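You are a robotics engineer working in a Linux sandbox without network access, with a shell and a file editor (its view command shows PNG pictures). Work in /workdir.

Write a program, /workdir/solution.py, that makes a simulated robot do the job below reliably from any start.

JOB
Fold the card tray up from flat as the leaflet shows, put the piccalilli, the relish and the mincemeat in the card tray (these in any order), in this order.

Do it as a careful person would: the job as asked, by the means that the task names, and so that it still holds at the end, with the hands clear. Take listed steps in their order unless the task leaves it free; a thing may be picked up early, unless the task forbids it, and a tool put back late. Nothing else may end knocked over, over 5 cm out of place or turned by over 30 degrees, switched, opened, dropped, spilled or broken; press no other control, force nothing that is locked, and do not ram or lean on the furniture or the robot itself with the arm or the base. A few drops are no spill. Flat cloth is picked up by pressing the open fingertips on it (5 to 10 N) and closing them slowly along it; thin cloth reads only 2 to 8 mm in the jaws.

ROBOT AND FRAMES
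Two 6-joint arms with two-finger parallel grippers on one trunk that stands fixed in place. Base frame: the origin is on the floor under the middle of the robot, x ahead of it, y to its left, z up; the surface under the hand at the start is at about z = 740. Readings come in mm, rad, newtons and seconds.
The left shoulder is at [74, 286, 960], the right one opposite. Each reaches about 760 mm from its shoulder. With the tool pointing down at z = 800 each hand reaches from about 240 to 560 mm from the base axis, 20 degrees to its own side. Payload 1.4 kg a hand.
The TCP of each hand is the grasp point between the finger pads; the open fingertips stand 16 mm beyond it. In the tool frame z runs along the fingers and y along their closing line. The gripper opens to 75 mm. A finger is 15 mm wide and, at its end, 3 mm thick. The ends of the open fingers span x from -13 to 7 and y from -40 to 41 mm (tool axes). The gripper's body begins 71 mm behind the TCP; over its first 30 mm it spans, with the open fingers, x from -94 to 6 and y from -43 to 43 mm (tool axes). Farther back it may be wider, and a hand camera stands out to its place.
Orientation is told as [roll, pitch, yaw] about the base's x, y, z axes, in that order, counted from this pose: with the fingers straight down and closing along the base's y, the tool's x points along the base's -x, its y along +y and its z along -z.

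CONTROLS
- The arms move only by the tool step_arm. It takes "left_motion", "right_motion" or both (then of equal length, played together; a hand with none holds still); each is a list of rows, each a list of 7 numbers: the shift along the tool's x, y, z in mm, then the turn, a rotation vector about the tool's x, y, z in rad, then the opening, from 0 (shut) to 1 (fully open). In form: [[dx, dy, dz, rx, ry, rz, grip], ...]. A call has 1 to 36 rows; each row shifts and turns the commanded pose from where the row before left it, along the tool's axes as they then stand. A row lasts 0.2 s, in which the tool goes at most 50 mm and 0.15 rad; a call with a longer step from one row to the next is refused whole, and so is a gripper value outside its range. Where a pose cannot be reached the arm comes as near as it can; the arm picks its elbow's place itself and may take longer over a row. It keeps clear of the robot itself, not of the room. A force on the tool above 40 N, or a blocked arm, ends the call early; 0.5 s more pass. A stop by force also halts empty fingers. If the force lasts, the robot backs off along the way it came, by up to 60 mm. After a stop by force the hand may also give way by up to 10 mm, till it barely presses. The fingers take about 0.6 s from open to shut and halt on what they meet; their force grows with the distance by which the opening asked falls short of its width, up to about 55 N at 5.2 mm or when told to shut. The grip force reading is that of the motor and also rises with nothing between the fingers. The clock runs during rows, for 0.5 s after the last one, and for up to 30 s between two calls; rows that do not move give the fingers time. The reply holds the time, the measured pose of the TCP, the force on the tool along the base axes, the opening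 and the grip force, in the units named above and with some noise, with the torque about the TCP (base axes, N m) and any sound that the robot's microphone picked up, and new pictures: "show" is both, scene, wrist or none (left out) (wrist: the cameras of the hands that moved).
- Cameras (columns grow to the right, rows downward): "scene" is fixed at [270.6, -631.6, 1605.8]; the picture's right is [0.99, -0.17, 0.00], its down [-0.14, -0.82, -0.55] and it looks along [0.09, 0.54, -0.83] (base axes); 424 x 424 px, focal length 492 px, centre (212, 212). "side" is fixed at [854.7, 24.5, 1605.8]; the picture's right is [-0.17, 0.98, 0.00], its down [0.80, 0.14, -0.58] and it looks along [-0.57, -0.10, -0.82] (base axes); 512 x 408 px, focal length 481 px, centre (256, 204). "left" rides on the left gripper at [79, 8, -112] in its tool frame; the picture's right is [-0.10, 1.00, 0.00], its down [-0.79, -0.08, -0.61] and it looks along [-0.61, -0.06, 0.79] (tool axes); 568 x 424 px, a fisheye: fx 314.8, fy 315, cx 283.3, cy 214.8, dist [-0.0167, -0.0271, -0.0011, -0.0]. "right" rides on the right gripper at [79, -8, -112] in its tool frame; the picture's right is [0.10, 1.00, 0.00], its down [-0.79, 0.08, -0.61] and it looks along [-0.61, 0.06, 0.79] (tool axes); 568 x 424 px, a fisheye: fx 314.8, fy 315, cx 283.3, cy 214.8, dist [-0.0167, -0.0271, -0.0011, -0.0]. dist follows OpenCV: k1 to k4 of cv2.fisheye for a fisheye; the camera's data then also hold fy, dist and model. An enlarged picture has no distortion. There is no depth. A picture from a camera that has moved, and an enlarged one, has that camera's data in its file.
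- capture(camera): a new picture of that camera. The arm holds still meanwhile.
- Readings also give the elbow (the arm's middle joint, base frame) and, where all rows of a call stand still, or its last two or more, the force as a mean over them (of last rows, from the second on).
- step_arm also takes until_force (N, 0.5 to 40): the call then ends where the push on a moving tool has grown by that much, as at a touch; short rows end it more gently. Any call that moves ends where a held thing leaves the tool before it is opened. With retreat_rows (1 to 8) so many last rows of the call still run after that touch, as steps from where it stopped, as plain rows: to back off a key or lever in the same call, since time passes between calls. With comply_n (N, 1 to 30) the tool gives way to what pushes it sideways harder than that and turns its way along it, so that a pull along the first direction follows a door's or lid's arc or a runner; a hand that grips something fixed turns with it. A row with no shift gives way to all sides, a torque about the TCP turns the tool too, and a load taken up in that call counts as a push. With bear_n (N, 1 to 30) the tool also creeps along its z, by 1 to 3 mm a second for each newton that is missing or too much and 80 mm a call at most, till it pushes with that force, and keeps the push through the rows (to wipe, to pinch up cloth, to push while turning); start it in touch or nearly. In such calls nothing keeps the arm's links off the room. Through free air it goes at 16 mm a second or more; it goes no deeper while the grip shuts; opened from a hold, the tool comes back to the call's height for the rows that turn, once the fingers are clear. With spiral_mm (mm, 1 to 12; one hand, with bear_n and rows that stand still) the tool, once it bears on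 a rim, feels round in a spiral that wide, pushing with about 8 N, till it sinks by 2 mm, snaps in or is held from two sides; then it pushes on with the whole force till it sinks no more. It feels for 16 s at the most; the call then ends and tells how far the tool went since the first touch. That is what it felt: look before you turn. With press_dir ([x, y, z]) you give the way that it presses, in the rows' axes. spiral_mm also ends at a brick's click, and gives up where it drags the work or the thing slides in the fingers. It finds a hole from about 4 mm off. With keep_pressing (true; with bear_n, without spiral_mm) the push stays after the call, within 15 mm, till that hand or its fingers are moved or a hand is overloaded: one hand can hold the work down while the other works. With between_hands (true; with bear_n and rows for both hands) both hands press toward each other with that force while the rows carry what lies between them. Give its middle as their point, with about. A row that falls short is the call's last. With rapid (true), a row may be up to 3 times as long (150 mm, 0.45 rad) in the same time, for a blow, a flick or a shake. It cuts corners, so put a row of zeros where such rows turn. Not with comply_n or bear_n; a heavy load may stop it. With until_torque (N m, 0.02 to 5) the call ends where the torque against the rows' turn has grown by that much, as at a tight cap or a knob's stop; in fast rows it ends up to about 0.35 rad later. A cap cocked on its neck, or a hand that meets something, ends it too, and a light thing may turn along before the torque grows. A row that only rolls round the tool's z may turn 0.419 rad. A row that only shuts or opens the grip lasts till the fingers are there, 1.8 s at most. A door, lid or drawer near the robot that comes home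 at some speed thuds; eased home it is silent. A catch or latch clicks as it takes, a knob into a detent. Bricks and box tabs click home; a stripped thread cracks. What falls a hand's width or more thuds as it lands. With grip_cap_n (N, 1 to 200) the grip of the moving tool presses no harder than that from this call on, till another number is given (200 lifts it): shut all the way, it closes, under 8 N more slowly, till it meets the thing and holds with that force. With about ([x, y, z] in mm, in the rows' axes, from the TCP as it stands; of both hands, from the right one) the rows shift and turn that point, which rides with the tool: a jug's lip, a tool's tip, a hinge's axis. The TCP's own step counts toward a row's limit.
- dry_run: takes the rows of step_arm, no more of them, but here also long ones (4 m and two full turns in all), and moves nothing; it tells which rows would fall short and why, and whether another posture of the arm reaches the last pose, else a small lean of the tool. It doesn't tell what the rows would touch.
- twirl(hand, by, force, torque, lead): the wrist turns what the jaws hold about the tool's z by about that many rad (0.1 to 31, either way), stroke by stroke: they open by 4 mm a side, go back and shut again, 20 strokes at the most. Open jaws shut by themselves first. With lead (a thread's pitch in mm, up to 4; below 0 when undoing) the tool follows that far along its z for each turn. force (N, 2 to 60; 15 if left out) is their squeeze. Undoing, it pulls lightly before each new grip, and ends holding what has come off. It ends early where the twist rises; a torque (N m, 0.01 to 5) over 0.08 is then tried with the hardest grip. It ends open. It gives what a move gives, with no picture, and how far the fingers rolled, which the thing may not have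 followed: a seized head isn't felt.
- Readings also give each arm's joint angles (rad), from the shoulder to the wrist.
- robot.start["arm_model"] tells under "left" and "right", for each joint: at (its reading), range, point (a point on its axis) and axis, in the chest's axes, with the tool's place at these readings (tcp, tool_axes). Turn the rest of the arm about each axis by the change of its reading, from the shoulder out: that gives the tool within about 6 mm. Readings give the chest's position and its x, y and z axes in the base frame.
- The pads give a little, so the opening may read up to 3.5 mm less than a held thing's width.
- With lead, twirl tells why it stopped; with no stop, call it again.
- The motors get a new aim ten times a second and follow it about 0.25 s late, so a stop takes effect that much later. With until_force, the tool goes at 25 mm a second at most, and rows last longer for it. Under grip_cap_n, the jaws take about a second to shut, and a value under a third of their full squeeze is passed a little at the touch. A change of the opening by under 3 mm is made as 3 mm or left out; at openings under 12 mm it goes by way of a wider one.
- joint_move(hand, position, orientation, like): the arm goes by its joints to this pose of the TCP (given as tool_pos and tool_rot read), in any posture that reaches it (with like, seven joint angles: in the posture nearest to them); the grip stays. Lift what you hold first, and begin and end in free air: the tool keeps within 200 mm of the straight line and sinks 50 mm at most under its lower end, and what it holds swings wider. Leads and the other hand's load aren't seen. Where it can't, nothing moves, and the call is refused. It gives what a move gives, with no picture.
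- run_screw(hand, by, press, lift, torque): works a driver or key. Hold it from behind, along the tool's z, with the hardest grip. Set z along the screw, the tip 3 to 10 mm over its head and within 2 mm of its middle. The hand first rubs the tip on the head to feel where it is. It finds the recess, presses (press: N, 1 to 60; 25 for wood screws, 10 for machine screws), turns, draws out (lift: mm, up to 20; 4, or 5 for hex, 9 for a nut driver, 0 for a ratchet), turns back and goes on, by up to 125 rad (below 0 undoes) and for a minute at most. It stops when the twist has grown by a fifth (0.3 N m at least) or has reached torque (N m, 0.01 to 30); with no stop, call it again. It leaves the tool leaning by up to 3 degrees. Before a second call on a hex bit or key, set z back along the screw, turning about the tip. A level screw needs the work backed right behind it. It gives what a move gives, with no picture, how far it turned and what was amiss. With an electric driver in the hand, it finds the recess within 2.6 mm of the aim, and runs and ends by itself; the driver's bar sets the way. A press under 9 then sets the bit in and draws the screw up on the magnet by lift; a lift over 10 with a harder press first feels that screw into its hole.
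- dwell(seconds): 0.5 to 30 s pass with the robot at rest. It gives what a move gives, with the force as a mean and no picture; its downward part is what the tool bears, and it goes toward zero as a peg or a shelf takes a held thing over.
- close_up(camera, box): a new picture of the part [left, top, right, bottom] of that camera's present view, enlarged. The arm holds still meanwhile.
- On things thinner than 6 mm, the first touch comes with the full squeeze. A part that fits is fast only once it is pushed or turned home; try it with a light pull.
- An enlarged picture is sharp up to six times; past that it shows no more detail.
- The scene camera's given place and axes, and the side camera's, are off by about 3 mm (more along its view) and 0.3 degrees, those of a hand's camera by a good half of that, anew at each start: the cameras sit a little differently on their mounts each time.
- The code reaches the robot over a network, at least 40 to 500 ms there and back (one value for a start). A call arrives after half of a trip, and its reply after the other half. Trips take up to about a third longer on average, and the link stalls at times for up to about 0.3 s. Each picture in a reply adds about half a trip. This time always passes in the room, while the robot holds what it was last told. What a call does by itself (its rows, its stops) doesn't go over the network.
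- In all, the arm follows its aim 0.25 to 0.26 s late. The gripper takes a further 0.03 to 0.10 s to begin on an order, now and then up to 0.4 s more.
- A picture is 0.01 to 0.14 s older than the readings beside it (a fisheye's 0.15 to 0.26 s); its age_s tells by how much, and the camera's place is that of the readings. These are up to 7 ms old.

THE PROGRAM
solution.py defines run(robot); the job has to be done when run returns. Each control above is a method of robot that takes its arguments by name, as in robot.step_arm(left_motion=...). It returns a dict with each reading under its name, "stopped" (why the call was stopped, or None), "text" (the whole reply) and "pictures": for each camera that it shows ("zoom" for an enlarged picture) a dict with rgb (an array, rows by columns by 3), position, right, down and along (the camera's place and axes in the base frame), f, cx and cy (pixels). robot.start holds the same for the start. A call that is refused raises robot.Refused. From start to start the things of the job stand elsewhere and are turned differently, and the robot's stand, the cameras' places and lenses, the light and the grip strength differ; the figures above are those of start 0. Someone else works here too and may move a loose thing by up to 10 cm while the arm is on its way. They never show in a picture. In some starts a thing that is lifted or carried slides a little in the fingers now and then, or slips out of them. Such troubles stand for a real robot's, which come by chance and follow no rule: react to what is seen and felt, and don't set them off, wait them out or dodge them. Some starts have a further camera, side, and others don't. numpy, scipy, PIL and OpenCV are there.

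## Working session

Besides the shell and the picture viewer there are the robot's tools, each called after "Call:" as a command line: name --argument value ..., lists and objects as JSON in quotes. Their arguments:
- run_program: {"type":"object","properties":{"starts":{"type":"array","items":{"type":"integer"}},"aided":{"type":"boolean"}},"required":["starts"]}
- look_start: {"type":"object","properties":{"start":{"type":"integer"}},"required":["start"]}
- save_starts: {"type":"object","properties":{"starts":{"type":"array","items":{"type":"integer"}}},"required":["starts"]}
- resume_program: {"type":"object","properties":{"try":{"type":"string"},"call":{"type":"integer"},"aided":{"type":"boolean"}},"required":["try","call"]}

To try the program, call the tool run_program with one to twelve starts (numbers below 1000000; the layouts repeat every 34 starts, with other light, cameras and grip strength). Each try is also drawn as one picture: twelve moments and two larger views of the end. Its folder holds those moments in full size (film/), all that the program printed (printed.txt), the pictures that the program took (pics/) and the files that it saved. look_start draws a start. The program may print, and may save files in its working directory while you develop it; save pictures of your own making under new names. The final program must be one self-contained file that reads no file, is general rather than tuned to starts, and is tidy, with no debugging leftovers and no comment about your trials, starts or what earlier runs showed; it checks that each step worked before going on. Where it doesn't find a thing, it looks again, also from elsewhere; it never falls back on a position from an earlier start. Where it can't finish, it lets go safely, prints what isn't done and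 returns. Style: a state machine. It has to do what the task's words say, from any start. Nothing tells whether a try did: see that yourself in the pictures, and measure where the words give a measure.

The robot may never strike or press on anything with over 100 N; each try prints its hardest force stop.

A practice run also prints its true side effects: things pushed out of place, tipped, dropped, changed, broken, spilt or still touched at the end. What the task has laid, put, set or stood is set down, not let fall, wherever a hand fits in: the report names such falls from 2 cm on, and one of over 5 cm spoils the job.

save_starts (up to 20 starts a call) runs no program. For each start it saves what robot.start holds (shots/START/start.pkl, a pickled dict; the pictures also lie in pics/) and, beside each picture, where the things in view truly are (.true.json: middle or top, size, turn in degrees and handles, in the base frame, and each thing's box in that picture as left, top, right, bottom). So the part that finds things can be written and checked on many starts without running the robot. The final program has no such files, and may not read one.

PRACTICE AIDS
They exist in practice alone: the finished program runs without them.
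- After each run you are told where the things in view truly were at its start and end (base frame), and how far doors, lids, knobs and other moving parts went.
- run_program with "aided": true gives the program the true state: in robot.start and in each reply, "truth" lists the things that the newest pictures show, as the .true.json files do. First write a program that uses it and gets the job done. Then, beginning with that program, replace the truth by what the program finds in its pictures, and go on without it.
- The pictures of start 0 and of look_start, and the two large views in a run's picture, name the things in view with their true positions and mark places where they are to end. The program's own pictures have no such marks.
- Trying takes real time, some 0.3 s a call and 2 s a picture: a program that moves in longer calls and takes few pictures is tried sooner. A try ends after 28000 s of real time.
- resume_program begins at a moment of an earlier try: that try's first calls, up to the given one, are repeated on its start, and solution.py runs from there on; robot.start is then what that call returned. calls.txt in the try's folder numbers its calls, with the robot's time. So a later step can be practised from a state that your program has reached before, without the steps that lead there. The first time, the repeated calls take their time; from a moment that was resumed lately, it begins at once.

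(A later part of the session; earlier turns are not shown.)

```bash
cd /workdir; cat src/40_tray.py src/50_vision.py
```

```text
# -------------------------------------------------------------------------- tray

CARD = 3.0                                  # thickness; the hinges lie in its middle
HALF_WIDTH, HALF_LENGTH = 56.5, 113.3       # of the base
WALL_HEIGHT, WALL_END = 48.5, 110.0         # of a long wall; the ears hinge on its ends
OUTER, TOP, INNER = 48.0, 6.8, 46.1         # the three panels of an end
BLANK_WIDTH = HALF_WIDTH + WALL_HEIGHT      # half sizes of the flat blank
BLANK_LENGTH = HALF_LENGTH + OUTER + TOP + INNER
JAR_RADIUS, JAR_HEIGHT, LID_RADIUS, LABEL_RADIUS = 26.0, 70.0, 22.5, 17.0


def box(a0, a1, b0, b1):
    return [(a0, b0), (a1, b0), (a1, b1), (a0, b1)]


def sample_outline(corners, step=5.0):
    """Points along a counter-clockwise outline, and the outward normals there."""
    points, normals = [], []
    for a, b in zip(np.array(corners, float), np.roll(corners, -1, 0)):
        length = norm(b - a)
        along = (b - a) / length
        for t in np.linspace(2.5, length - 2.5, int(length / step)):
            points.append(a + t * along)
            normals.append((along[1], -along[0]))
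    return np.array(points), np.array(normals)


def split_outline(corners, step=30.0):
    """The outline with its long sides split, as a fisheye bends them."""
    sides = zip(np.array(corners, float), np.roll(corners, -1, 0))
    return np.vstack([np.linspace(a, b, int(norm(b - a) / step) + 1, endpoint=False) for a, b in sides])


EAR_SHAPE = [(3.5, 0), (46, 0), (44.5, 27), (30.5, 52), (7.5, 52), (3.5, 48)]
END_SHAPES = [box(-58.3, 58.3, 0, OUTER), box(-54, 54, 0, TOP), [(-54, 0), (54, 0), (51.3, INNER), (-51.3, INNER)]]
SHAPES = ([box(-HALF_WIDTH, HALF_WIDTH, -HALF_LENGTH, HALF_LENGTH)]
          + [box(0, WALL_HEIGHT, -WALL_END, WALL_END), EAR_SHAPE, EAR_SHAPE] * 2 + END_SHAPES * 2)
OUTLINES = [split_outline(shape) for shape in SHAPES]


def edge_samples():
    """Panel, place and normal of points on the panels' edges, leaving out the tabs."""
    rows = []
    for panel, shape in enumerate(SHAPES):
        for point, normal in zip(*sample_outline(shape)):
            if not (shape is END_SHAPES[2] and normal[1] > 0.9 and 18 < abs(point[0]) < 42):
                rows.append([panel, *point, *normal])
    rows = np.array(rows)
    return rows[:, 0].astype(int), rows[:, 1:3], rows[:, 3:5]


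EDGE_PANELS, EDGE_POINTS, EDGE_NORMALS = edge_samples()

# A tray is told by 15 numbers: x, y and yaw of its frame, and its hinges (0 flat, 90 folded).
POSE = [0, 1, 2]
WALL = {1: 3, -1: 4}
EAR = {(1, 1): 5, (1, -1): 6, (-1, 1): 7, (-1, -1): 8}      # by end and side
CHAIN = {1: [9, 10, 11], -1: [12, 13, 14]}                  # outer, top and inner hinge


class Tray:
    def __init__(self, values):
        self.values = np.array(values, float)

    @classmethod
    def flat(cls, frame):
        return cls([frame.x, frame.y, frame.yaw] + [0] * 12)

    @property
    def frame(self):
        return Frame(*self.values[POSE])

    def wall(self, side):
        return self.values[WALL[side]]

    def ear(self, end, side):
        return self.values[EAR[end, side]]

    def outer(self, end):
        return self.values[CHAIN[end][0]]

    def flap(self, end):
        """Angle between the table and the last panel of an end."""
        return self.values[CHAIN[end]].sum()

    def but(self, index, value):
        values = self.values.copy()
        values[index] = value
        return Tray(values)

    def panels(self):
        """For each panel: its origin, its two axes and the normal of its inner face."""
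        x, y, z = np.eye(3)
        panels = [(z * CARD / 2, x, y, z)]
        for side in SIGNS:
            c, s = cos_sin(self.wall(side))
            hinge, up, inward = vec(side * HALF_WIDTH, 0, CARD / 2), side * c * x + s * z, c * z - side * s * x
            panels.append((hinge, up, y, inward))
            for end in SIGNS:
                c, s = cos_sin(self.ear(end, side))
                panels.append((hinge + end * WALL_END * y, up, end * c * y + s * inward, c * inward - end * s * y))
        for end in SIGNS:
            hinge = vec(0, end * HALF_LENGTH, CARD / 2)
            for length, angle in zip((OUTER, TOP, INNER), np.cumsum(self.values[CHAIN[end]])):
                c, s = cos_sin(angle)
                panels.append((hinge, x, end * c * y + s * z, c * z - end * s * y))
                hinge = hinge + length * panels[-1][2]
        panels = np.array(panels) @ self.frame.axes.T
        panels[:, 0] += self.frame.origin
        return panels

    def faces(self, eye):
        """The panels as they are seen from `eye`: each by the face that looks that way."""
        panels = self.panels()
        facing = np.sign(((eye - panels[:, 0]) * panels[:, 3]).sum(1))
        panels[:, 0] += facing[:, None] * panels[:, 3] * CARD / 2
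        return panels

    def edges(self, eye):
        """The edge samples in the base frame, and their outward normals."""
        faces = self.faces(eye)[EDGE_PANELS]
        span = faces[:, 1:3]
        return (faces[:, 0] + np.einsum("nk,nki->ni", EDGE_POINTS, span),
                np.einsum("nk,nki->ni", EDGE_NORMALS, span))

    def polygons(self, eye):
        return [face[0] + outline @ face[1:3] for face, outline in zip(self.faces(eye), OUTLINES)]


# ------------------------------------------------------------------------ vision

def disc(radius):
    return cv2.getStructuringElement(cv2.MORPH_ELLIPSE, (2 * radius + 1, 2 * radius + 1))


def sample(image, pixels, outside=0.0):
    """Values of an image between its pixels; `pixels` has rows and columns of points."""
    pixels = np.asarray(pixels, np.float32) - 0.5
    return cv2.remap(image.astype(np.float32), pixels[..., 0], pixels[..., 1], cv2.INTER_LINEAR,
                     borderMode=cv2.BORDER_CONSTANT, borderValue=outside)


class View:
    """A picture of a hand's camera, sorted into green card, bare table and the robot's dark parts."""

    def __init__(self, picture, joints, calibration):
        self.joints, self.calibration = joints, calibration
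        self.focal, self.centre = vec(picture["f"], picture["fy"]), vec(picture["cx"], picture["cy"])
        self.distortion = np.r_[np.asarray(picture["dist"], float)[::-1], 1.0]
        rgb = picture["rgb"].astype(np.float32)
        self.contrast, self.blue = rgb[..., 1] - rgb[..., 0], rgb[..., 2] + 4
        smooth = cv2.GaussianBlur(rgb, (0, 0), 0.8) + 4
        green, pale = np.log(smooth[..., 1] / smooth[..., 0]), np.log(smooth[..., 2] / smooth[..., 1])
        red, light = pale - 1.3 * green, smooth.mean(2)
        woody = (red < 0.03) & (pale < -0.25) & (green < -0.08)
        woody &= light >= (np.median(light[woody]) if woody.any() else 0)
        red, pale, light = (a - np.median(a[woody]) if woody.any() else a for a in (red, pale, np.log(light)))
        self.card = green > 0.12
        self.table = (abs(red) < 0.11) & (pale > -0.25) & (pale < 0.12) & (light > -1.2)
        dark = ((light < -1.2) | ((light < -0.6) & (pale > 0.15))) & ~self.card
        self.hidden = cv2.dilate(cv2.morphologyEx(dark.astype(np.uint8), cv2.MORPH_OPEN, disc(3)), disc(2)) > 0
        self.evidence = np.where(self.card, 1, np.where(self.hidden, 0, -1)).astype(np.float32)

    def camera(self):
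        return self.calibration.camera(self.joints)

    def project(self, points, camera=None):
        place, axes = camera or self.camera()
        p = (points - place) @ axes
        radius = np.hypot(p[..., 0], p[..., 1]) + 1e-9
        angle = np.minimum(np.arctan2(radius, p[..., 2]), 1.3)
        scale = angle * np.polyval(self.distortion, angle**2) / radius
        return self.centre + self.focal * p[..., :2] * scale[..., None]

    def silhouette(self, tray, camera):
        mask = np.zeros(self.card.shape, np.uint8)
        polygons = tray.polygons(camera[0])
        corners = np.round((self.project(np.vstack(polygons), camera) - 0.5) * 16).astype(np.int32)
        for polygon in np.split(corners, np.cumsum([len(p) for p in polygons])[:-1]):
            cv2.fillPoly(mask, [polygon], 1, shift=4)
        return mask

    def find_edges(self, tray, camera, reach):
        """Where the tray's silhouette is seen: its edge samples, their pixels and the normals there."""
        points, normals = tray.edges(camera[0])
        pixels = self.project(points, camera)
        ahead = self.project(points + np.cross(normals, tray.panels()[EDGE_PANELS, 3]), camera) - pixels
        out = np.c_[ahead[:, 1], -ahead[:, 0]] / (norm(ahead)[:, None] + 1e-9)
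        out *= np.sign(((self.project(points + normals, camera) - pixels) * out).sum(1))[:, None]
        steps = np.arange(-reach - 3, reach + 3.01, 0.5)
        lines = pixels[:, None] + steps[None, :, None] * out[:, None]
        mask = cv2.morphologyEx(self.silhouette(tray, camera), cv2.MORPH_CLOSE, disc(2))
        near = sample(mask, pixels[:, None] + vec(-3, 2.5, 5)[None, :, None] * out[:, None])
        on_rim = (near[:, 0] > 0.9) & (near[:, 1:].max(1) < 0.1)
        contrast, evidence = sample(self.contrast, lines), sample(self.evidence, lines)
        fall = (contrast[:, 4:-8] - contrast[:, 8:-4]) * ((evidence[:, :-12] > 0.9) & (evidence[:, 12:] < -0.9))
        rows, best = np.arange(len(fall)), np.clip(fall.argmax(1), 1, fall.shape[1] - 2)
        before, peak, after = (fall[rows, best + k] for k in (-1, 0, 1))
        offset = steps[6 + best] + 0.5 * np.clip(0.5 * (before - after) / (before - 2 * peak + after - 1e-6), -1, 1)
        found = on_rim & (peak > 3) & (before > 0) & (after > 0)
        return np.flatnonzero(found), (pixels + offset[:, None] * out)[found], out[found]


def nudged(camera, change):
    return camera[0] + change[:3], from_rotvec(change[3:]) @ camera[1]


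def fit_edges(views, tray, tray_spread, camera_spread, reaches):
    """Fit the tray's numbers and the cameras' poses, each within its spread, to the silhouettes.

    Gives the tray, the cameras, the fit's Jacobian and the misfits in pixels.
    """
    free = np.flatnonzero(tray_spread)
    spread = np.r_[tray_spread[free], np.tile(camera_spread, len(views))]
    cameras = [view.camera() for view in views]

    def unpack(x):
        changes = x[len(free):].reshape(-1, 6)
        return tray.but(free, tray.values[free] + x[:len(free)]), list(map(nudged, cameras, changes))

    def misfits(x):
        now, poses = unpack(x)
        return np.concatenate([((view.project(now.edges(pose[0])[0][index], pose) - pixels) * out).sum(1)
                               for view, pose, (index, pixels, out) in zip(views, poses, edges)])

    def residuals(x, soft):
        e = misfits(x)
        return np.r_[np.sign(e) * soft * np.sqrt(np.log1p((e / soft)**2)), x / spread]

    x = np.zeros(len(spread))
    for reach in reaches:
        now, poses = unpack(x)
        edges = [view.find_edges(now, pose, reach) for view, pose in zip(views, poses)]
        fit = least_squares(residuals, x, x_scale=spread, args=(max(0.7, reach / 5),), max_nfev=8)
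        x = fit.x
    return (*unpack(x), fit.jac, misfits(x))


def table_grid(xs, ys, height):
    x, y = np.meshgrid(xs, ys, indexing="ij")
    return np.stack([x, y, np.full_like(x, TABLE + height, float)], -1)


def blank_template(yaw, cell):
    """+1 on the flat blank and -1 in a band round it, with the blank's middle in the centre."""
    half = int(260 / cell)
    mask = np.zeros((2 * half + 1, 2 * half + 1), np.uint8)
    for polygon in Tray.flat(Frame(yaw=yaw)).polygons(vec(0, 0, 2 * TABLE)):
        cv2.fillPoly(mask, [np.round(polygon[:, 1::-1] / cell + half).astype(np.int32)], 1)
    return 2 * mask.astype(np.float32) - cv2.dilate(mask, disc(int(24 / cell)))


def match_blank(view, yaws, cell=6.0):
    """The share of the blank that is seen, and its frame, where it best matches the view."""
    xs, ys = np.arange(-60, 1000, cell), np.arange(-800, 800, cell)
    evidence = sample(view.evidence, view.project(table_grid(xs, ys, CARD)))
    matches = []
    for yaw in yaws:
        template = blank_template(yaw, cell)
        _, score, _, (j, i) = cv2.minMaxLoc(cv2.matchTemplate(evidence, template, cv2.TM_CCORR))
        half = len(template) // 2
        matches.append((score / abs(template).sum(), Frame(xs[i + half], ys[j + half], yaw)))
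    return max(matches, key=lambda match: match[0])


@dataclass
class Sighting:
    """A camera's pose in the frame of the flat blank, and the weights of its errors."""
    view: View
    place: np.ndarray
    axes: np.ndarray
    weights: np.ndarray


def sight_blank(view, frame):
    """Measure the camera's pose from the outline of the flat blank; None if too little shows."""
    spread = vec(40, 40, 40, 0.12, 0.12, 0.12)
    _, [(place, axes)], jac, misfits = fit_edges([view], Tray.flat(frame), np.zeros(15), spread, (20, 12, 6, 3, 3))
    if len(misfits) < 55 or np.median(abs(misfits)) > 0.6:
        return None
    covariance = np.linalg.inv(jac.T @ jac) + np.diag(vec(0.7, 0.7, 0.7, 0.0025, 0.0025, 0.0025)**2)
    weights = np.linalg.inv(np.linalg.cholesky(covariance))
    return Sighting(view, frame.from_base(place), frame.axes.T @ axes, weights)


def calibrate(calibrations, batches):
    """Fit both arms' errors to batches [(frame of the blank, sightings)]; gives the fitted frames."""
    spread = np.tile(Calibration.SPREAD, 2)

    def apply(x):
        for sign, values in zip(SIGNS, x[:30].reshape(2, 15)):
            calibrations[sign].values = values.copy()
        return [Frame(*pose) for pose in x[30:].reshape(-1, 3)]

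    def residuals(x):
        errors = []
        for frame, (_, sightings) in zip(apply(x), batches):
            for seen in sightings:
                place, axes = seen.view.camera()
                turn = to_rotvec(axes @ (frame.axes @ seen.axes).T)
                errors.append(seen.weights @ np.r_[place - frame.to_base(seen.place), turn])
        return np.concatenate(errors + [x[:30] / spread])

    start = np.concatenate([calibrations[s].values for s in SIGNS] + [(f.x, f.y, f.yaw) for f, _ in batches])
    scale = np.r_[spread, np.tile((10, 10, 2), len(batches))]
    return apply(least_squares(residuals, start, x_scale=scale, loss="soft_l1", f_scale=2.5, max_nfev=30).x)


def find_blank(views):
    """The flat blank's frame and the sightings of it, from views that may be badly calibrated."""
    share, frame = max((match_blank(view, np.arange(-90, 90, 6)) for view in views), key=lambda m: m[0])
    if share < 0.5:
        return None, []
    sightings = []
    for view in views:
        share, own = match_blank(view, frame.yaw + np.arange(-12, 13, 3))
        if share > 0.35 and norm(own.origin - frame.origin) < 110:
            sightings.append(sight_blank(view, own))
    return frame, [seen for seen in sightings if seen]


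def find_lids(view, xs, ys, floor=0.0):
    """The round white labels on jars that stand on `floor`: rows of x, y and contrast."""
    grid = table_grid(xs, ys, floor + JAR_HEIGHT)
    pixels = view.project(grid)
    blue = cv2.GaussianBlur(sample(np.log(view.blue), pixels), (0, 0), 0.7)
    usable = sample(~view.hidden & ~view.card, pixels) > 0.9
    cell = xs[1] - xs[0]

    def at(image, radius, angle):
        shift = np.float32([[1, 0, 0], [0, 1, 0]])
        shift[:, 2] = -radius / cell * cos_sin(angle)[::-1]
        return cv2.warpAffine(image, shift, image.shape[::-1], borderMode=cv2.BORDER_REPLICATE)

    steps = np.sort([at(blue, LABEL_RADIUS - 3, a) - at(blue, LABEL_RADIUS + 2.5, a) for a in range(0, 360, 22)], 0)
    score = np.where(cv2.blur(usable.astype(np.float32), (15, 15)) > 0.7, steps[1:5].mean(0), 0)
    peaks = np.argwhere((score > 0.12) & (score == ndimage.maximum_filter(score, int(30 / cell))))
    return [(*centre_of_label(view, grid[i, j]), score[i, j]) for i, j in peaks]


def centre_of_label(view, guess):
    """The middle of a lid's label, from its rim all round."""
    rays = np.array([[*cos_sin(a), 0] for a in range(0, 360, 12)])
    radii = LABEL_RADIUS + np.arange(-5, 5.01, 0.5)
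    blue = sample(view.blue, view.project(guess + rays[:, None] * radii[None, :, None]))
    rim = radii[2 + (blue[:, :-4] - blue[:, 4:]).argmax(1)]
    fit = least_squares(lambda x: rays[:, :2] @ x[:2] + x[2] - rim, vec(0, 0, LABEL_RADIUS), loss="soft_l1")
    return guess[:2] + fit.x[:2]


def find_jars(views, xs, ys, floor=0.0):
    """Places of jars, the surest first, each with the sum of its contrasts in the views."""
    lids = np.array([lid for view in views for lid in find_lids(view, xs, ys, floor)]).reshape(-1, 3)
    jars = []
    while len(lids):
        near = norm(lids[:, None, :2] - lids[None, :, :2]) < 14
        best = (near @ lids[:, 2]).argmax()
        group = lids[near[best]]
        jars.append((np.average(group[:, :2], 0, group[:, 2]), group[:, 2].sum()))
        lids = lids[norm(lids[:, :2] - jars[-1][0]) > 40]
    return jars


class Room:
    """Where the table is bare, and how high whatever stands behind that may be."""
    CELL = 4.0
    XS, YS = np.arange(100, 860, CELL), np.arange(-720, 720, CELL)

    def __init__(self, views, blank, jars):
        grid = table_grid(self.XS, self.YS, 0)
        bare = np.zeros(grid.shape[:2], np.uint8)
        for view in views:
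            seen = (sample(view.table, view.project(grid)) > 0.5).astype(np.uint8)
            bare |= cv2.morphologyEx(seen, cv2.MORPH_OPEN, disc(2))
        for polygon in Tray.flat(blank).polygons(vec(0, 0, 2 * TABLE)):
            cv2.fillPoly(bare, [np.round(self.cells(polygon)[::-1].T).astype(np.int32)], 1)
        for jar in jars:
            bare[norm(grid[..., :2] - jar) < JAR_RADIUS + 8] = 1
        bare = ndimage.binary_fill_holes(cv2.morphologyEx(bare, cv2.MORPH_CLOSE, disc(6)))
        parts = ndimage.label(ndimage.binary_opening(bare, disc(5)))[0]
        bare = parts == parts[tuple(np.round(self.cells(blank.origin)).astype(int))]
        self.inset = self.CELL * (ndimage.distance_transform_edt(bare) - ndimage.distance_transform_edt(~bare))
        behind = ~bare & np.maximum.accumulate(bare, 0)
        self.gap = self.CELL * ndimage.distance_transform_edt(~behind)
        self.height = np.minimum(350, 2.2 * self.CELL * np.cumsum(behind, 0))

    def cells(self, points):
        points = np.asarray(points, float)
        return np.array([points[..., 0] - self.XS[0], points[..., 1] - self.YS[0]]) / self.CELL

    def read(self, layer, points):
        return ndimage.map_coordinates(layer, self.cells(np.atleast_2d(points)), order=1, mode="nearest")

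    def support(self, points):
        """How far the points lie within the bare table."""
        return self.read(self.inset, points)

    def clearance(self, points):
        """About how far the points are from what stands behind the bare table."""
        points = np.atleast_2d(points)
        above = points[:, 2] - TABLE - self.read(self.height, points)
        return self.read(self.gap, points) + 0.4 * above
```

```bash
cd /workdir; cat dev/lib4.py | sed -n 1,200p; echo ------; cat tmp/mk.sh; cat tmp/build.sh; cat tmp/log.sh
```

```text
import numpy as np, cv2, pickle, builtins
from scipy.spatial.transform import Rotation as Rot
np.set_printoptions(precision=1,suppress=True,linewidth=170)
_L=open('log.txt','w')
def print(*a,**k):
    builtins.print(*a,file=_L,flush=True)
REC=[]
R0=np.diag([-1.,1.,-1.])
A=lambda *x:np.array(x,float)
def rv(v): return cv2.Rodrigues(np.array(v,float))[0]
def rx(d): return rv([np.radians(d),0,0])
def ry(d): return rv([0,np.radians(d),0])
def rz(d): return rv([0,0,np.radians(d)])
def logr(R): return Rot.from_matrix(R).as_rotvec()
def pose(r,h): return np.array(r[h+'_tool_pos'],float),Rot.from_euler('xyz',r[h+'_tool_rot']).as_matrix()@R0
SIDE={'left':1,'right':-1}
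LO=np.array([-2.58,-1.536,0.035,-1.536,-1.536,-2.059]);HI=np.array([2.58,2.059,3.054,1.536,1.536,2.059])
FORE=np.hypot(60,245);BEND=np.arctan2(60,245)
def fk(q,h):
    a,b,c=q[1],q[1]+q[2]-BEND,q[1]+q[2]+q[3]
    r=20+264*np.sin(a)+FORE*np.sin(b)+74*np.sin(c); z=960+264*np.cos(a)+FORE*np.cos(b)+74*np.cos(c)
    R=rv([0,0,q[0]])@rv([0,c,0])@rv([q[4],0,0])@rv([0,0,q[5]])
    return A(60+r*np.cos(q[0]),300*SIDE[h]+r*np.sin(q[0]),z)+R@[44,0,166.3],R
def ik(p,R,h):
    w=p-R@[44,0,166.3]-[60,300*SIDE[h],960]; q0=np.arctan2(w[1],w[0]); M=rv([0,0,-q0])@R
    q4=np.arcsin(np.clip(-M[1,2],-1,1)); c=np.arctan2(M[0,2],M[2,2])%(2*np.pi); q5=np.arctan2(M[1,0],M[1,1])
    r=np.hypot(w[0],w[1])-20-74*np.sin(c); z=w[2]-74*np.cos(c); d=np.hypot(r,z)
    e=np.arccos(np.clip((d*d-264**2-FORE**2)/(2*264*FORE),-1,1)); a=np.arctan2(r,z)-np.arctan2(FORE*np.sin(e),264+FORE*np.cos(e))
    q=A(q0,a,e+BEND,c-a-e-BEND,q4,q5)
    return q,min((q-LO).min(),(HI-q).min(),(264+FORE-d)/100)
def proj(P,c):
    q=(np.asarray(P,float)-np.array(c['position']))@np.array([c['right'],c['down'],c['along']]).T
    if c.get('model')=='fisheye':
        r=np.hypot(q[...,0],q[...,1])+1e-9; t=np.arctan2(r,q[...,2]); k=c['dist']
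        d=t*(1+k[0]*t**2+k[1]*t**4+k[2]*t**6+k[3]*t**8)/r
        return np.stack([c['cx']+c['f']*q[...,0]*d,c['cy']+c['fy']*q[...,1]*d],-1)
    return np.stack([c['cx']+c['f']*q[...,0]/q[...,2],c['cy']+c['f']*q[...,1]/q[...,2]],-1)
def mount(h):
    s=SIDE[h]
    return A(79,8*s,-112),Rot.from_matrix([[-0.0975*s,-0.7867,-0.6096],[0.9952,-0.077*s,-0.0597*s],[0,-0.6125,0.7904]]).as_matrix()

KQ=A(300,380,330,10,11,8)*1000
TIP=A(0,0,16); K2=A(1200,1200,1200,100,100,100)*1000; SIG=A(1.5,2,1.5,.15,.15,.1)*1000
def jac(q,h):
    p,R=fk(q,h); J=np.zeros((6,6))
    for i in range(6):
        p1,R1=fk(q+1e-5*np.eye(6)[i],h); J[:,i]=np.r_[p1-p,logr(R1@R.T)]/1e-5
    return J
class W:
    """waypoint: tool point `tip` at p (tray frame), orientation R, opening g mm, force F at tip, torque M (N mm)"""
    def __init__(s,p=None,R=None,g=None,n=1,tip=None,F=None,M=None): s.p,s.R,s.g,s.n,s.tip,s.F,s.M=p,R,g,n,tip,F,M
def hold(n=2,g=None): return W(n=n,g=g,F='keep')
class B:
    def __init__(s,robot,cal=None,dz=(0,0)):
        s.robot=robot; s.r=robot.start; res=s.r.get('t',1)>0
        if res: s.r=robot.dwell(seconds=.5)
        s.cmd={h:pose(s.r,h) for h in SIDE}; s.dz=dict(zip(SIDE,dz))
        s.g={h:min(75,s.r[h+'_width']) for h in SIDE}; s.truth={}; s.th=cal or {h:np.zeros(15) for h in SIDE}
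        s.note(s.r); s.C=A(0,0,740); s.T=np.eye(3); s.cams=dict(robot.start.get('pictures') or {})
        s.goal={h:s.true(h,*s.cmd[h]) for h in SIDE}; s.load={h:np.zeros(6) for h in SIDE}; s.tip={h:TIP for h in SIDE}; s.bq={h:np.zeros(6) for h in SIDE}; s.bn={h:np.zeros(6) for h in SIDE}
        if res:
            for c in('scene','side'): r=robot.capture(camera=c); s.note(r); s.cams.update(r['pictures'])
    def frame(s):
        t=s.truth['card tray']; s.C=A(*t['centre'][:2],740); s.T=rz(t['yaw']%180-90); s.flip=t['yaw']>0
    def note(s,r):
        if 'left_tool_pos' in r: s.r=r
        for x in r.get('truth') or []: s.truth[x['name']]=x
    def torque(s,h):
        q=ik(*pose(s.r,h),h)[0]; J=jac(q,h); return J,-J.T@np.r_[s.r[h+'_wrist_force'],1000*A(*s.r[h+'_wrist_torque'])]
    def force(s,h,tip=None):
        J,t=s.torque(h); r=pose(s.r,h)[1]@(s.tip[h] if tip is None else tip); G=J[:3].T+J[3:].T@np.cross(r,np.eye(3)).T
        return s.T.T@np.linalg.lstsq(G/SIG[:,None],t/SIG,rcond=None)[0]
    def true(s,h,p,R,dq=0):
        P,Q=fk(ik(p,R,h)[0]+s.th[h][:6]+dq,h); return P+s.th[h][6:9]+[0,0,s.dz[h]],Q
    def read(s,h,P,Q,w,bq=0):
        q,m=ik(P-s.th[h][6:9]-[0,0,s.dz[h]],Q,h); q=q-s.th[h][:6]+bq
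        if w.any(): q=q+jac(q,h).T@w*(1/KQ+1/K2)
        m=min(m+.03,(q-LO).min(),(HI-q).min())
        if m<0.0: print('   LIMIT',h,P,np.degrees(q),round(m,2)); raise SystemExit
        return fk(q,h)
    def now(s,h,tip=TIP,goal=False):
        P,Q=s.goal[h] if goal else s.true(h,*pose(s.r,h),-s.torque(h)[1]/K2); return s.T.T@(P+Q@tip-s.C),s.T.T@Q
    def rows(s,h,ways,step):
        p,R=s.cmd[h]; g=s.g[h]; out=[]; P,Q=s.goal[h]; w0=s.load[h]; b0=s.bq[h]
        for w in ways:
            keep=isinstance(w.F,str)
            tip=s.tip[h] if keep else TIP if w.tip is None else A(*w.tip); G=g if w.g is None else w.g; s.tip[h]=tip
            t0=P+Q@tip; t1=t0 if w.p is None else s.C+s.T@A(*w.p); Q1=Q if w.R is None else s.T@w.R; a=logr(Q.T@Q1)
            if keep: w1=w0
            else:
                F=np.zeros(3) if w.F is None else s.T@A(*w.F); w1=np.r_[F,np.cross(Q1@tip,F)+(0 if w.M is None else s.T@A(*w.M))]
            b1=s.bn[h] if w1.any() else np.zeros(6); e=s.read(h,t1-Q1@tip,Q1,w1,b1)
            n=int(max(w.n,np.ceil(np.linalg.norm(e[0]-p)/step),np.ceil(np.linalg.norm(t1-t0)/step),np.ceil(np.linalg.norm(logr(R.T@e[1]))/.11)))
            for k in range(1,n+1):
                Qk=Q@rv(a*k/n); Pk=t0+(t1-t0)*k/n-Qk@tip; wk=w0+(w1-w0)*k/n; p1,R1=s.read(h,Pk,Qk,wk,b0+(b1-b0)*k/n)
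                out.append(([float(x) for x in(*(R.T@(p1-p)),*logr(R.T@R1),np.clip((g+(G-g)*k/n)/75,0,1))],(p1,R1),(Pk,Qk),wk)); p,R=p1,R1
            P,Q,g,w0,b0=Pk,Qk,G,w1,b1; s.bq[h]=b1; s.bn[h]=b1
        return out
    def go(s,left=None,right=None,step=30,tag='',**kw):
        rows={h:s.rows(h,w,step) for h,w in(('left',left),('right',right)) if w}
        n=max(map(len,rows.values()))
        for h,v in rows.items(): v+=[([0,0,0,0,0,0,v[-1][0][6]],*v[-1][1:])]*(n-len(v))
        for i in range(0,n,36):
            r=s.robot.step_arm(**{h+'_motion':[x[0] for x in v[i:i+36]] for h,v in rows.items()},**kw); s.note(r)
            short='out of reach' in r['text']
            if r['stopped'] or short: break
        for h,v in rows.items():
            _,s.cmd[h],s.goal[h],s.load[h]=v[-1]; s.g[h]=v[-1][0][6]*75
            p,R=s.now(h,s.tip[h]); c,Q=s.now(h,s.tip[h],True)
            if tag or r['stopped']: print(tag,h[0],'p',p,'e',p-c,'ea',np.degrees(logr(R@Q.T)),'F',s.force(h),'w',r[h+'_width'],'gf',r[h+'_grip_force'],(r['stopped'] or '')[:60])
        for h in SIDE:
            if r['stopped'] or (short and h in rows): s.cmd[h]=pose(r,h); s.goal[h]=s.true(h,*s.cmd[h]); s.load[h]=np.zeros(6); s.bq[h]=s.bn[h]=np.zeros(6)
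        x=[l[:150] for l in r['text'].split('\n') if not l.startswith(('stops so','t:','left_','right_','chest','left joints','right joints','stopped'))]
        if x: print('  TEXT',x)
        if short: raise SystemExit
        return r
    def fix(s,h,gain=.8):
        P,Q=s.goal[h]; qg=ik(P-s.th[h][6:9]-[0,0,s.dz[h]],Q,h)[0]-s.th[h][:6]; e=qg-ik(*pose(s.r,h),h)[0]+s.torque(h)[1]/K2
        e[:3]=0; e=np.sign(e)*np.maximum(abs(e)-.005,0); s.bn[h]=np.clip(s.bq[h]+gain*e,-.25,.25)
    def touch(s,P,z=3):
        '''P: {hand:(X,Y,R)}'''
        s.go(**{h:[W((X,Y,z+50),R,0),W((X,Y,z+10),n=2),W((X,Y,z),n=5,F=(0,0,-20)),hold()] for h,(X,Y,R) in P.items()})
        for h in P:
            F=s.r[h+'_wrist_force'][2]; zz=s.now(h)[0][2]; d=z-zz; s.dz[h]+=d; print('touch',h,'z',round(zz,1),'F',F,'dz',round(s.dz[h],1))
            s.goal[h]=(s.goal[h][0]+[0,0,d],s.goal[h][1])
    def state(s,tag=''):
        t=s.truth['card tray']; f={'f':'b','b':'f','l':'r','r':'l'} if s.flip else {}
        print('  ==',tag,' '.join(''.join(f.get(w[0],w[0]) for w in n.split()[2:])+'='+str(round(x['now'])) for n,x in sorted(s.truth.items()) if 'now' in x and abs(x['now'])>.5),np.round(s.T.T@(t['centre']-s.C)),t['yaw'],t['tilt'])
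    def see(s,cam,tag=''):
        r=s.robot.capture(camera=cam); s.note(r); s.state(tag); return r
    def zoom(s,cam='side',at=(0,0,20),half=230,tag=''):
        c=s.cams[cam]; P=s.C+s.T@A(*at); m=proj(P,c); w=half*c['f']/np.linalg.norm(P-c['position']); H,W=c['rgb'].shape[:2]
        r=s.robot.close_up(camera=cam,box=[int(max(0,m[0]-w)),int(max(0,m[1]-w)),int(min(W,m[0]+w)),int(min(H,m[1]+w))]); s.note(r); s.state(tag)
        return r
def cs(a): return np.cos(np.radians(a)),np.sin(np.radians(a))
def ang(b,n):
    if b.flip: n=' '.join({'front':'back','back':'front','left':'right','right':'left'}.get(w,w) for w in n.split())
    return b.truth.get('card tray '+n,{'now':74.44})['now']

def drag(b,x,y,yaw=90,half=95):
    for it in range(3):
        b.frame(); D=b.T.T@(A(x,y,740)-b.C); dy=yaw-90-np.degrees(logr(b.T)[2])
        if np.linalg.norm(D)<9 and abs(dy)<3: break
        p0={h:A(-25,half*s,3) for h,s in SIDE.items()}; p1={h:D+rz(dy)@p0[h] for h in SIDE}; R=b.T.T@R0
        if it==0: b.touch({h:(*p0[h][:2],R) for h in SIDE})
        else: b.go(**{h:[W(p0[h]+[0,0,50],R,0),W(p0[h]+[0,0,7],n=2),W(p0[h],n=3,F=(0,0,-10))] for h in SIDE})
        u={h:(p1[h]-p0[h])/np.linalg.norm(p1[h]-p0[h]) for h in SIDE}
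        at=lambda h,n:W(p1[h],rz(dy)@R,n=n,F=4.5*u[h]+[0,0,-10])
        b.go(**{h:[W(p0[h],n=3,F=4*u[h]+[0,0,-10]),at(h,10),hold()] for h in SIDE},tag='dr')
        for h in SIDE: b.fix(h,1)
        b.go(**{h:[at(h,4),hold()] for h in SIDE},tag='dr')
        b.go(**{h:[W(n=3),W(p1[h]+[0,0,70],n=3)] for h in SIDE})
        b.see('right','dragged')
    b.frame()
NAME={1:'back wall',-1:'front wall'}
def Mw(a,a0=0,k=11): return k*max(0,min(a-a0,a-.65*max(0,a-15.5)))
------
#!/bin/bash
cd /workdir; cat dev/lib4.py dev/cal2.py dev/k3.py dev/k4.py "$@" > solution.py; python3 -m py_compile solution.py
#!/bin/bash
cd /workdir; cat src/*.py "$@" > solution.py; python3 -m py_compile solution.py
#!/bin/bash
cd /workdir; d=$(ls -d runs/*|tail -1); echo $d; cut -c1-190 $d/log.txt|tail -${1:-60}; grep -A12 Traceback $d/printed.txt|tail -6; tail -1 $d/calls.txt|cut -c1-60
```

```bash
cd /workdir; for f in k11 k12 e45 e46; do echo "#### $f"; cat dev/$f.py; done
```

```text
#### k11
def raise_end(b,e,H=12):
    b.frame(); h=END[e]; o=other(h); w=42; tip=A(1,e*w/2,16)
    def wk(u,z,ph,F=None,n=3): return W((0,e*u,z),rx(e*ph)@R0,w,n,tip,None if F is None else (0,e*F[0],F[1]))
    def ho(z,F=None,n=3): return W((*p[:2],z),R0,0,n,None,F)
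    b.go(**{h:[W((0,e*200,110),R0,w)],o:[W((0,-e*95,110),R0,0)]})
    L=land(b,{h:((0,e*221,0),rx(-6*e)@R0,w,tip),o:((0,-e*95,3),R0,0,TIP)}); p,q=L[o],L[h]; z0=q[2]
    b.go(**{h:[wk(e*q[1],z0,-6,(0,-6),2),wk(214,z0,-6,(-H,-6),5),hold()],o:[ho(p[2],(0,0,-20),2),ho(p[2],(0,e*H*.8,-22),5),hold()]})
    du=e*b.now(h,tip)[0][1]-214.2
    if du<-12: print('missed',du); raise SystemExit
    def arc(th,n=2,k=1):
        c,s=cs(th); N=k*np.interp(th,[25,60],[H,7]); T=k*np.interp(th,[0,15,60],[1,1.5,2]); r=np.interp(th,[15,50],[50,47])
        return wk(214.2-r+r*c+du,z0+r*s,np.interp(th,[0,20,70],[-6,8,0]),(-N*c-T*s,-N*s+T*c),n)
    b.go(**{h:[arc(t,3) for t in(7,15,25,35,45)]+[arc(t) for t in(60,75,88)]+[hold(2)],o:[hold(6),ho(p[2],(0,e*5,-20),9),ho(p[2],(0,e*2,-20),6)]}); cap(b,o); cap(b,h); print('top',du,chain(b,e),b.now(h,tip)[0],b.force(h),*shift(b))
    b.go(**{h:[wk(195+du,42,0),wk(222+du,42,0),wk(215,110,0)],o:[ho(p[2],(0,0,-18)),hold(3),ho(p[2],None,2),ho(60),W((0,-e*200,130))]}); cap(b,h); print('rel',chain(b,e),*shift(b))
def flap(e,a,th,g=0,ov=28,n=3,F=None,lam=0,L=51.5):
    p=A(113.3,1.5)+L*A(*cs(a))+(49.4-ov)*A(*cs(th)); return W((0,e*p[0],p[1]),lean(e,th,lam),g,n,None,F)
def pinch_flap(b,e,lam=0):
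    h=END[e]; R=lean(e,50,lam); lo=lambda u,z,w,n=3:W((0,e*u,z),R,w,n,A(0,e*w/2,16))
    b.go(**{h:[lo(235,60,70),lo(232,9,70),lo(196,8,70),lo(192,10,30),flap(e,0,50,lam=lam),hold(2)]},tag='flap'); cap(b,h); print('flap',chain(b,e),*shift(b))
def raise_wall(b,s,e=1,goal=150):
    b.frame(); h=END[e]; o=other(h); th=60
    rho,lam,aw,top=(-58,0,80,135) if s>0 else (28,-32,48,133)
    piv=A(-s*105,0,0) if s>0 else A(57,0,0)
    def hp(ov=28,g=0,r=0,n=3,th=th):
        P=A(*flap(e,0,th,ov=ov).p)+[(28-ov)*np.tan(np.radians(lam)),0,0]
        return W(piv+ry(r)@(P-piv)+[0,0,2*(r!=0)],ry(r)@lean(e,th,lam),g,n)
    if s>0:
        pinch_flap(b,e); b.go(**{h:[hp(th=a) for a in(70,90,112)]+[hold(2)]+[hp(th=a) for a in(90,th)]}); cap(b,h); print('handle',chain(b,e),*shift(b))
    else: b.go(**{h:[hp(-40,36),hp(0,36),hp(28,36),hp(n=4),hold(2)]})
    hinge=lambda r:(piv+ry(r)@(A(s*56.5,0,1.5)-piv))[[0,2]].tolist(); Y=-e*15
    sd=30*np.sin(np.radians(aw-abs(rho)))
    wp=lambda *a,**k:wpose(o,s,*a,Y=Y,**{'ov':26,**k})
    b.go(**{h:[hp(r=rho*k/4) for k in(1,2,3,4)]+[hold(1)]})
    b.go(**{o:[wp(aw,hinge(rho),ov=-35,g=70,side=sd),wp(aw,hinge(rho),g=70,side=sd),wp(aw,hinge(rho),n=6),hold(2)]},tag='pinch'); cap(b,h); print('pinch',walls(b),*shift(b))
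    b.go(**{h:[hp(g=36,r=rho),hold(1),hp(-30,36,r=rho),W((0,e*260,170),R0)]})
    b.go(**{o:[wp(aw+(95-aw)*k/4,hinge(rho*(1-k/4)),M=50*k) for k in(1,2,3,4)]+[wp(a,M=220,F=(0,0,-4),n=4) for a in(115,top)]+[hold(2)]+[wp(x,n=3) for x in(110,80)]+[hold(1)]})
    t=b.now(o)[0]; dx=t[0]-s*(56.5+22.5*cs(80)[0]); cap(b,h); print('dx',dx,walls(b),shift(b))
    b.go(**{o:[wp(80,(s*56.5+dx,1.5),g=30,n=2),hold(1)]}); press_wall(b,s,o,dx,t[1],goal)
    b.go(**{o:[W((0,-e*200,150),YAW[o])]})
def press_wall(b,s,o,dx,Y,goal=150,an=0,xl=10,L=35):
    fy=s*SIDE[o]; R=lambda L:ry(-s*L)@rx(-SIDE[o]*xl)@YAW[o]
    ca,sa=cs(180-goal); w1=(1.5-4.5*ca+(56.5-an)*sa)/(cs(L)[1]*ca+cs(L)[0]*sa)
    def anchor(w,L,n=3,F=(0,-18),z=0,x=0): return W((s*(an+x)+dx,Y,3+4*cs(L)[1]+z),R(L),w,n,A(7,-fy*w/2,16),F and (-s*F[0],0,F[1]))
    b.go(**{o:[anchor(75,3,3,None,16,14),anchor(75,3,2,None,9),anchor(75,4,3,None,-9),hold(1)]}); p=b.now(o,b.tip[o])[0]; print('landed',p,b.force(o),shift(b))
    b.go(**{o:[anchor(75,6,2),anchor(71,20,3,(2,-20)),anchor(61,30,3,(3,-20)),anchor(46,L,4,(3,-21)),hold(1)]},tag='a1'); cap(b,other(o)); print('a1',walls(b),*shift(b))
    b.go(**{o:[anchor(w1,L,6,(3,-23)),hold(4)]},tag='press'); b.robot.dwell(seconds=12); cap(b,other(o)); print('press',w1,walls(b),*shift(b)); b.zoom(half=160)
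    b.go(**{o:[anchor(46,L),anchor(62,28),anchor(75,12),anchor(75,8,2,None,4),anchor(75,5,2,None,14,8),anchor(75,5,2,None,60,8)]}); cap(b,other(o)); print('rel',walls(b),*shift(b))
def roll_end(b,e):
    h=END[e]; o=other(h)
    def op(u,z,L,w,F=None,n=3): return W((0,e*u,z),rx(-e*L)@R0,w,n,A(0,e*w/2,16),None if F is None else (0,e*F[0],F[1]))
    b.go(**{h:[op(200,90,50,75),op(185,50,50,75),op(150,21,50,75),op(135,27,50,75,(-1.5,0)),op(122,37,48,75,(-2.5,0)),op(122,38,38,52,(-2,-1)),hold(1)]},tag='push'); st(b,e,'push')
    for u,z,L,w,F in((121,36,20,47,(-1,-3)),(120,32,5,39,(0,-3)),(118,24,0,27,(1,-3)),(117,19,0,16,(1,-2))):
        r=b.go(**{h:[op(u,z,L,w,F),hold(1)]},tag='down'); st(b,e,'down')
    r=b.go(**{h:[W((0,e*110,18),R0,0,4),hold(3)]},tag='sq'); st(b,e,'sq'); b.zoom(at=(0,e*110,30),half=120)
    b.go(**{h:[W((0,e*110,18),R0,30,4),hold(1),W((0,e*110,90),R0,30,4)]}); st(b,e,'rel')
#### k12
def margin(b,h,ws):
    m=9
    for w in ws:
        Q=b.T@w.R; P=b.C+b.T@A(*w.p)-Q@(TIP if w.tip is None else A(*w.tip))
        q,mm=ik(P-b.th[h][6:9],Q,h); q=q-b.th[h][:6]; m=min(m,(q-LO).min(),(HI-q).min(),mm+.03)
    return m
def fold_ears(b,e,top=155):
    b.frame(); h=END[e]; o=other(h)
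    b.go(**{h:[W((0,e*200,130),R0,40)],o:[W((-10,-e*150,130),R0,0)]})
    p=land(b,{o:((-10,-e*143,3),R0,0,TIP)})[o]; b.go(**{o:[W(p,R0,0,2,None,(0,0,-14))]})
    for s in(1,-1):
        aw=ang(b,NAME[s])
        for ah in (86,89,92,95,98,101):
            if margin(b,h,[earpose(s,e,a,aw,ah=ah,up=u) for a in(28,85,top) for u in(0,60)])>.03: break
        print('ah',ah); P=lambda a,**k:earpose(s,e,a,**{'aw':aw,'ah':ah,**k})
        b.go(**{h:[P(-3,ar=28,g=46,up=60),P(-3,ar=28,g=46),P(28,n=5),hold(2)]},tag='pinch'); cap(b,h); print('pinch',ears(b),walls(b),*shift(b))
        b.go(**{h:[P(a,n=2) for a in np.linspace(28,top,9)[1:]]+[hold(3)]},tag='top'); cap(b,h); print('top',ears(b),walls(b),*shift(b))
        b.go(**{h:[P(a,n=2) for a in(130,115,100,85)]+[P(85,g=24),hold(1),P(85,g=24,up=60)]}); cap(b,h); print('rel',ears(b),walls(b),*shift(b))
    b.go(**{h:[W((0,e*200,140),R0)],o:[W(p,n=2),W(p+[0,0,90]),W((0,-e*200,140))]}); cap(b,h); print('done',ears(b),walls(b),*shift(b))
#### e45
def run(robot):
    b=B(robot,CAL,(3.1,3.4)); b.frame(); e=1; h='left'
    def mv(z,w,F=None,n=3,u=110): return W((0,e*u,z),R0,w,n,None,F and (0,0,-F))
    for L in ([mv(20,12)],[mv(36,12)],[mv(33,9)],[mv(29,9,6)],[mv(25,9,10)],[mv(20,9,14)],[mv(15,9,14)],[mv(12,6,20)]):
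        r=b.go(left=L+[hold(2)],tag='dn'); st(b,e,'dn')
    b.zoom(at=(0,e*110,30),half=120)
    b.go(**{h:[W((0,e*110,18),R0,30,4),hold(1),W((0,e*110,90),R0,30,4)]}); st(b,e,'rel')
#### e46
def run(robot):
    b=B(robot,CAL,(3.1,3.4)); b.frame(); e=1; h='left'
    def mv(z,w,F=None,n=3,u=109,x=0): return W((x,e*u,z),R0,w,n,None,F and (0,0,-F))
    b.go(left=[mv(75,0),hold(2),mv(58,0)])
    for L in ([mv(48,0)],[mv(51,0,10)],[mv(51,0,18)],[mv(51,0,26)],[mv(70,0)]):
        r=b.go(left=L+[hold(2)],tag='dn'); st(b,e,'dn')
    print(r['text']); print(r.keys())
    b.zoom(at=(0,e*110,30),half=120)
```

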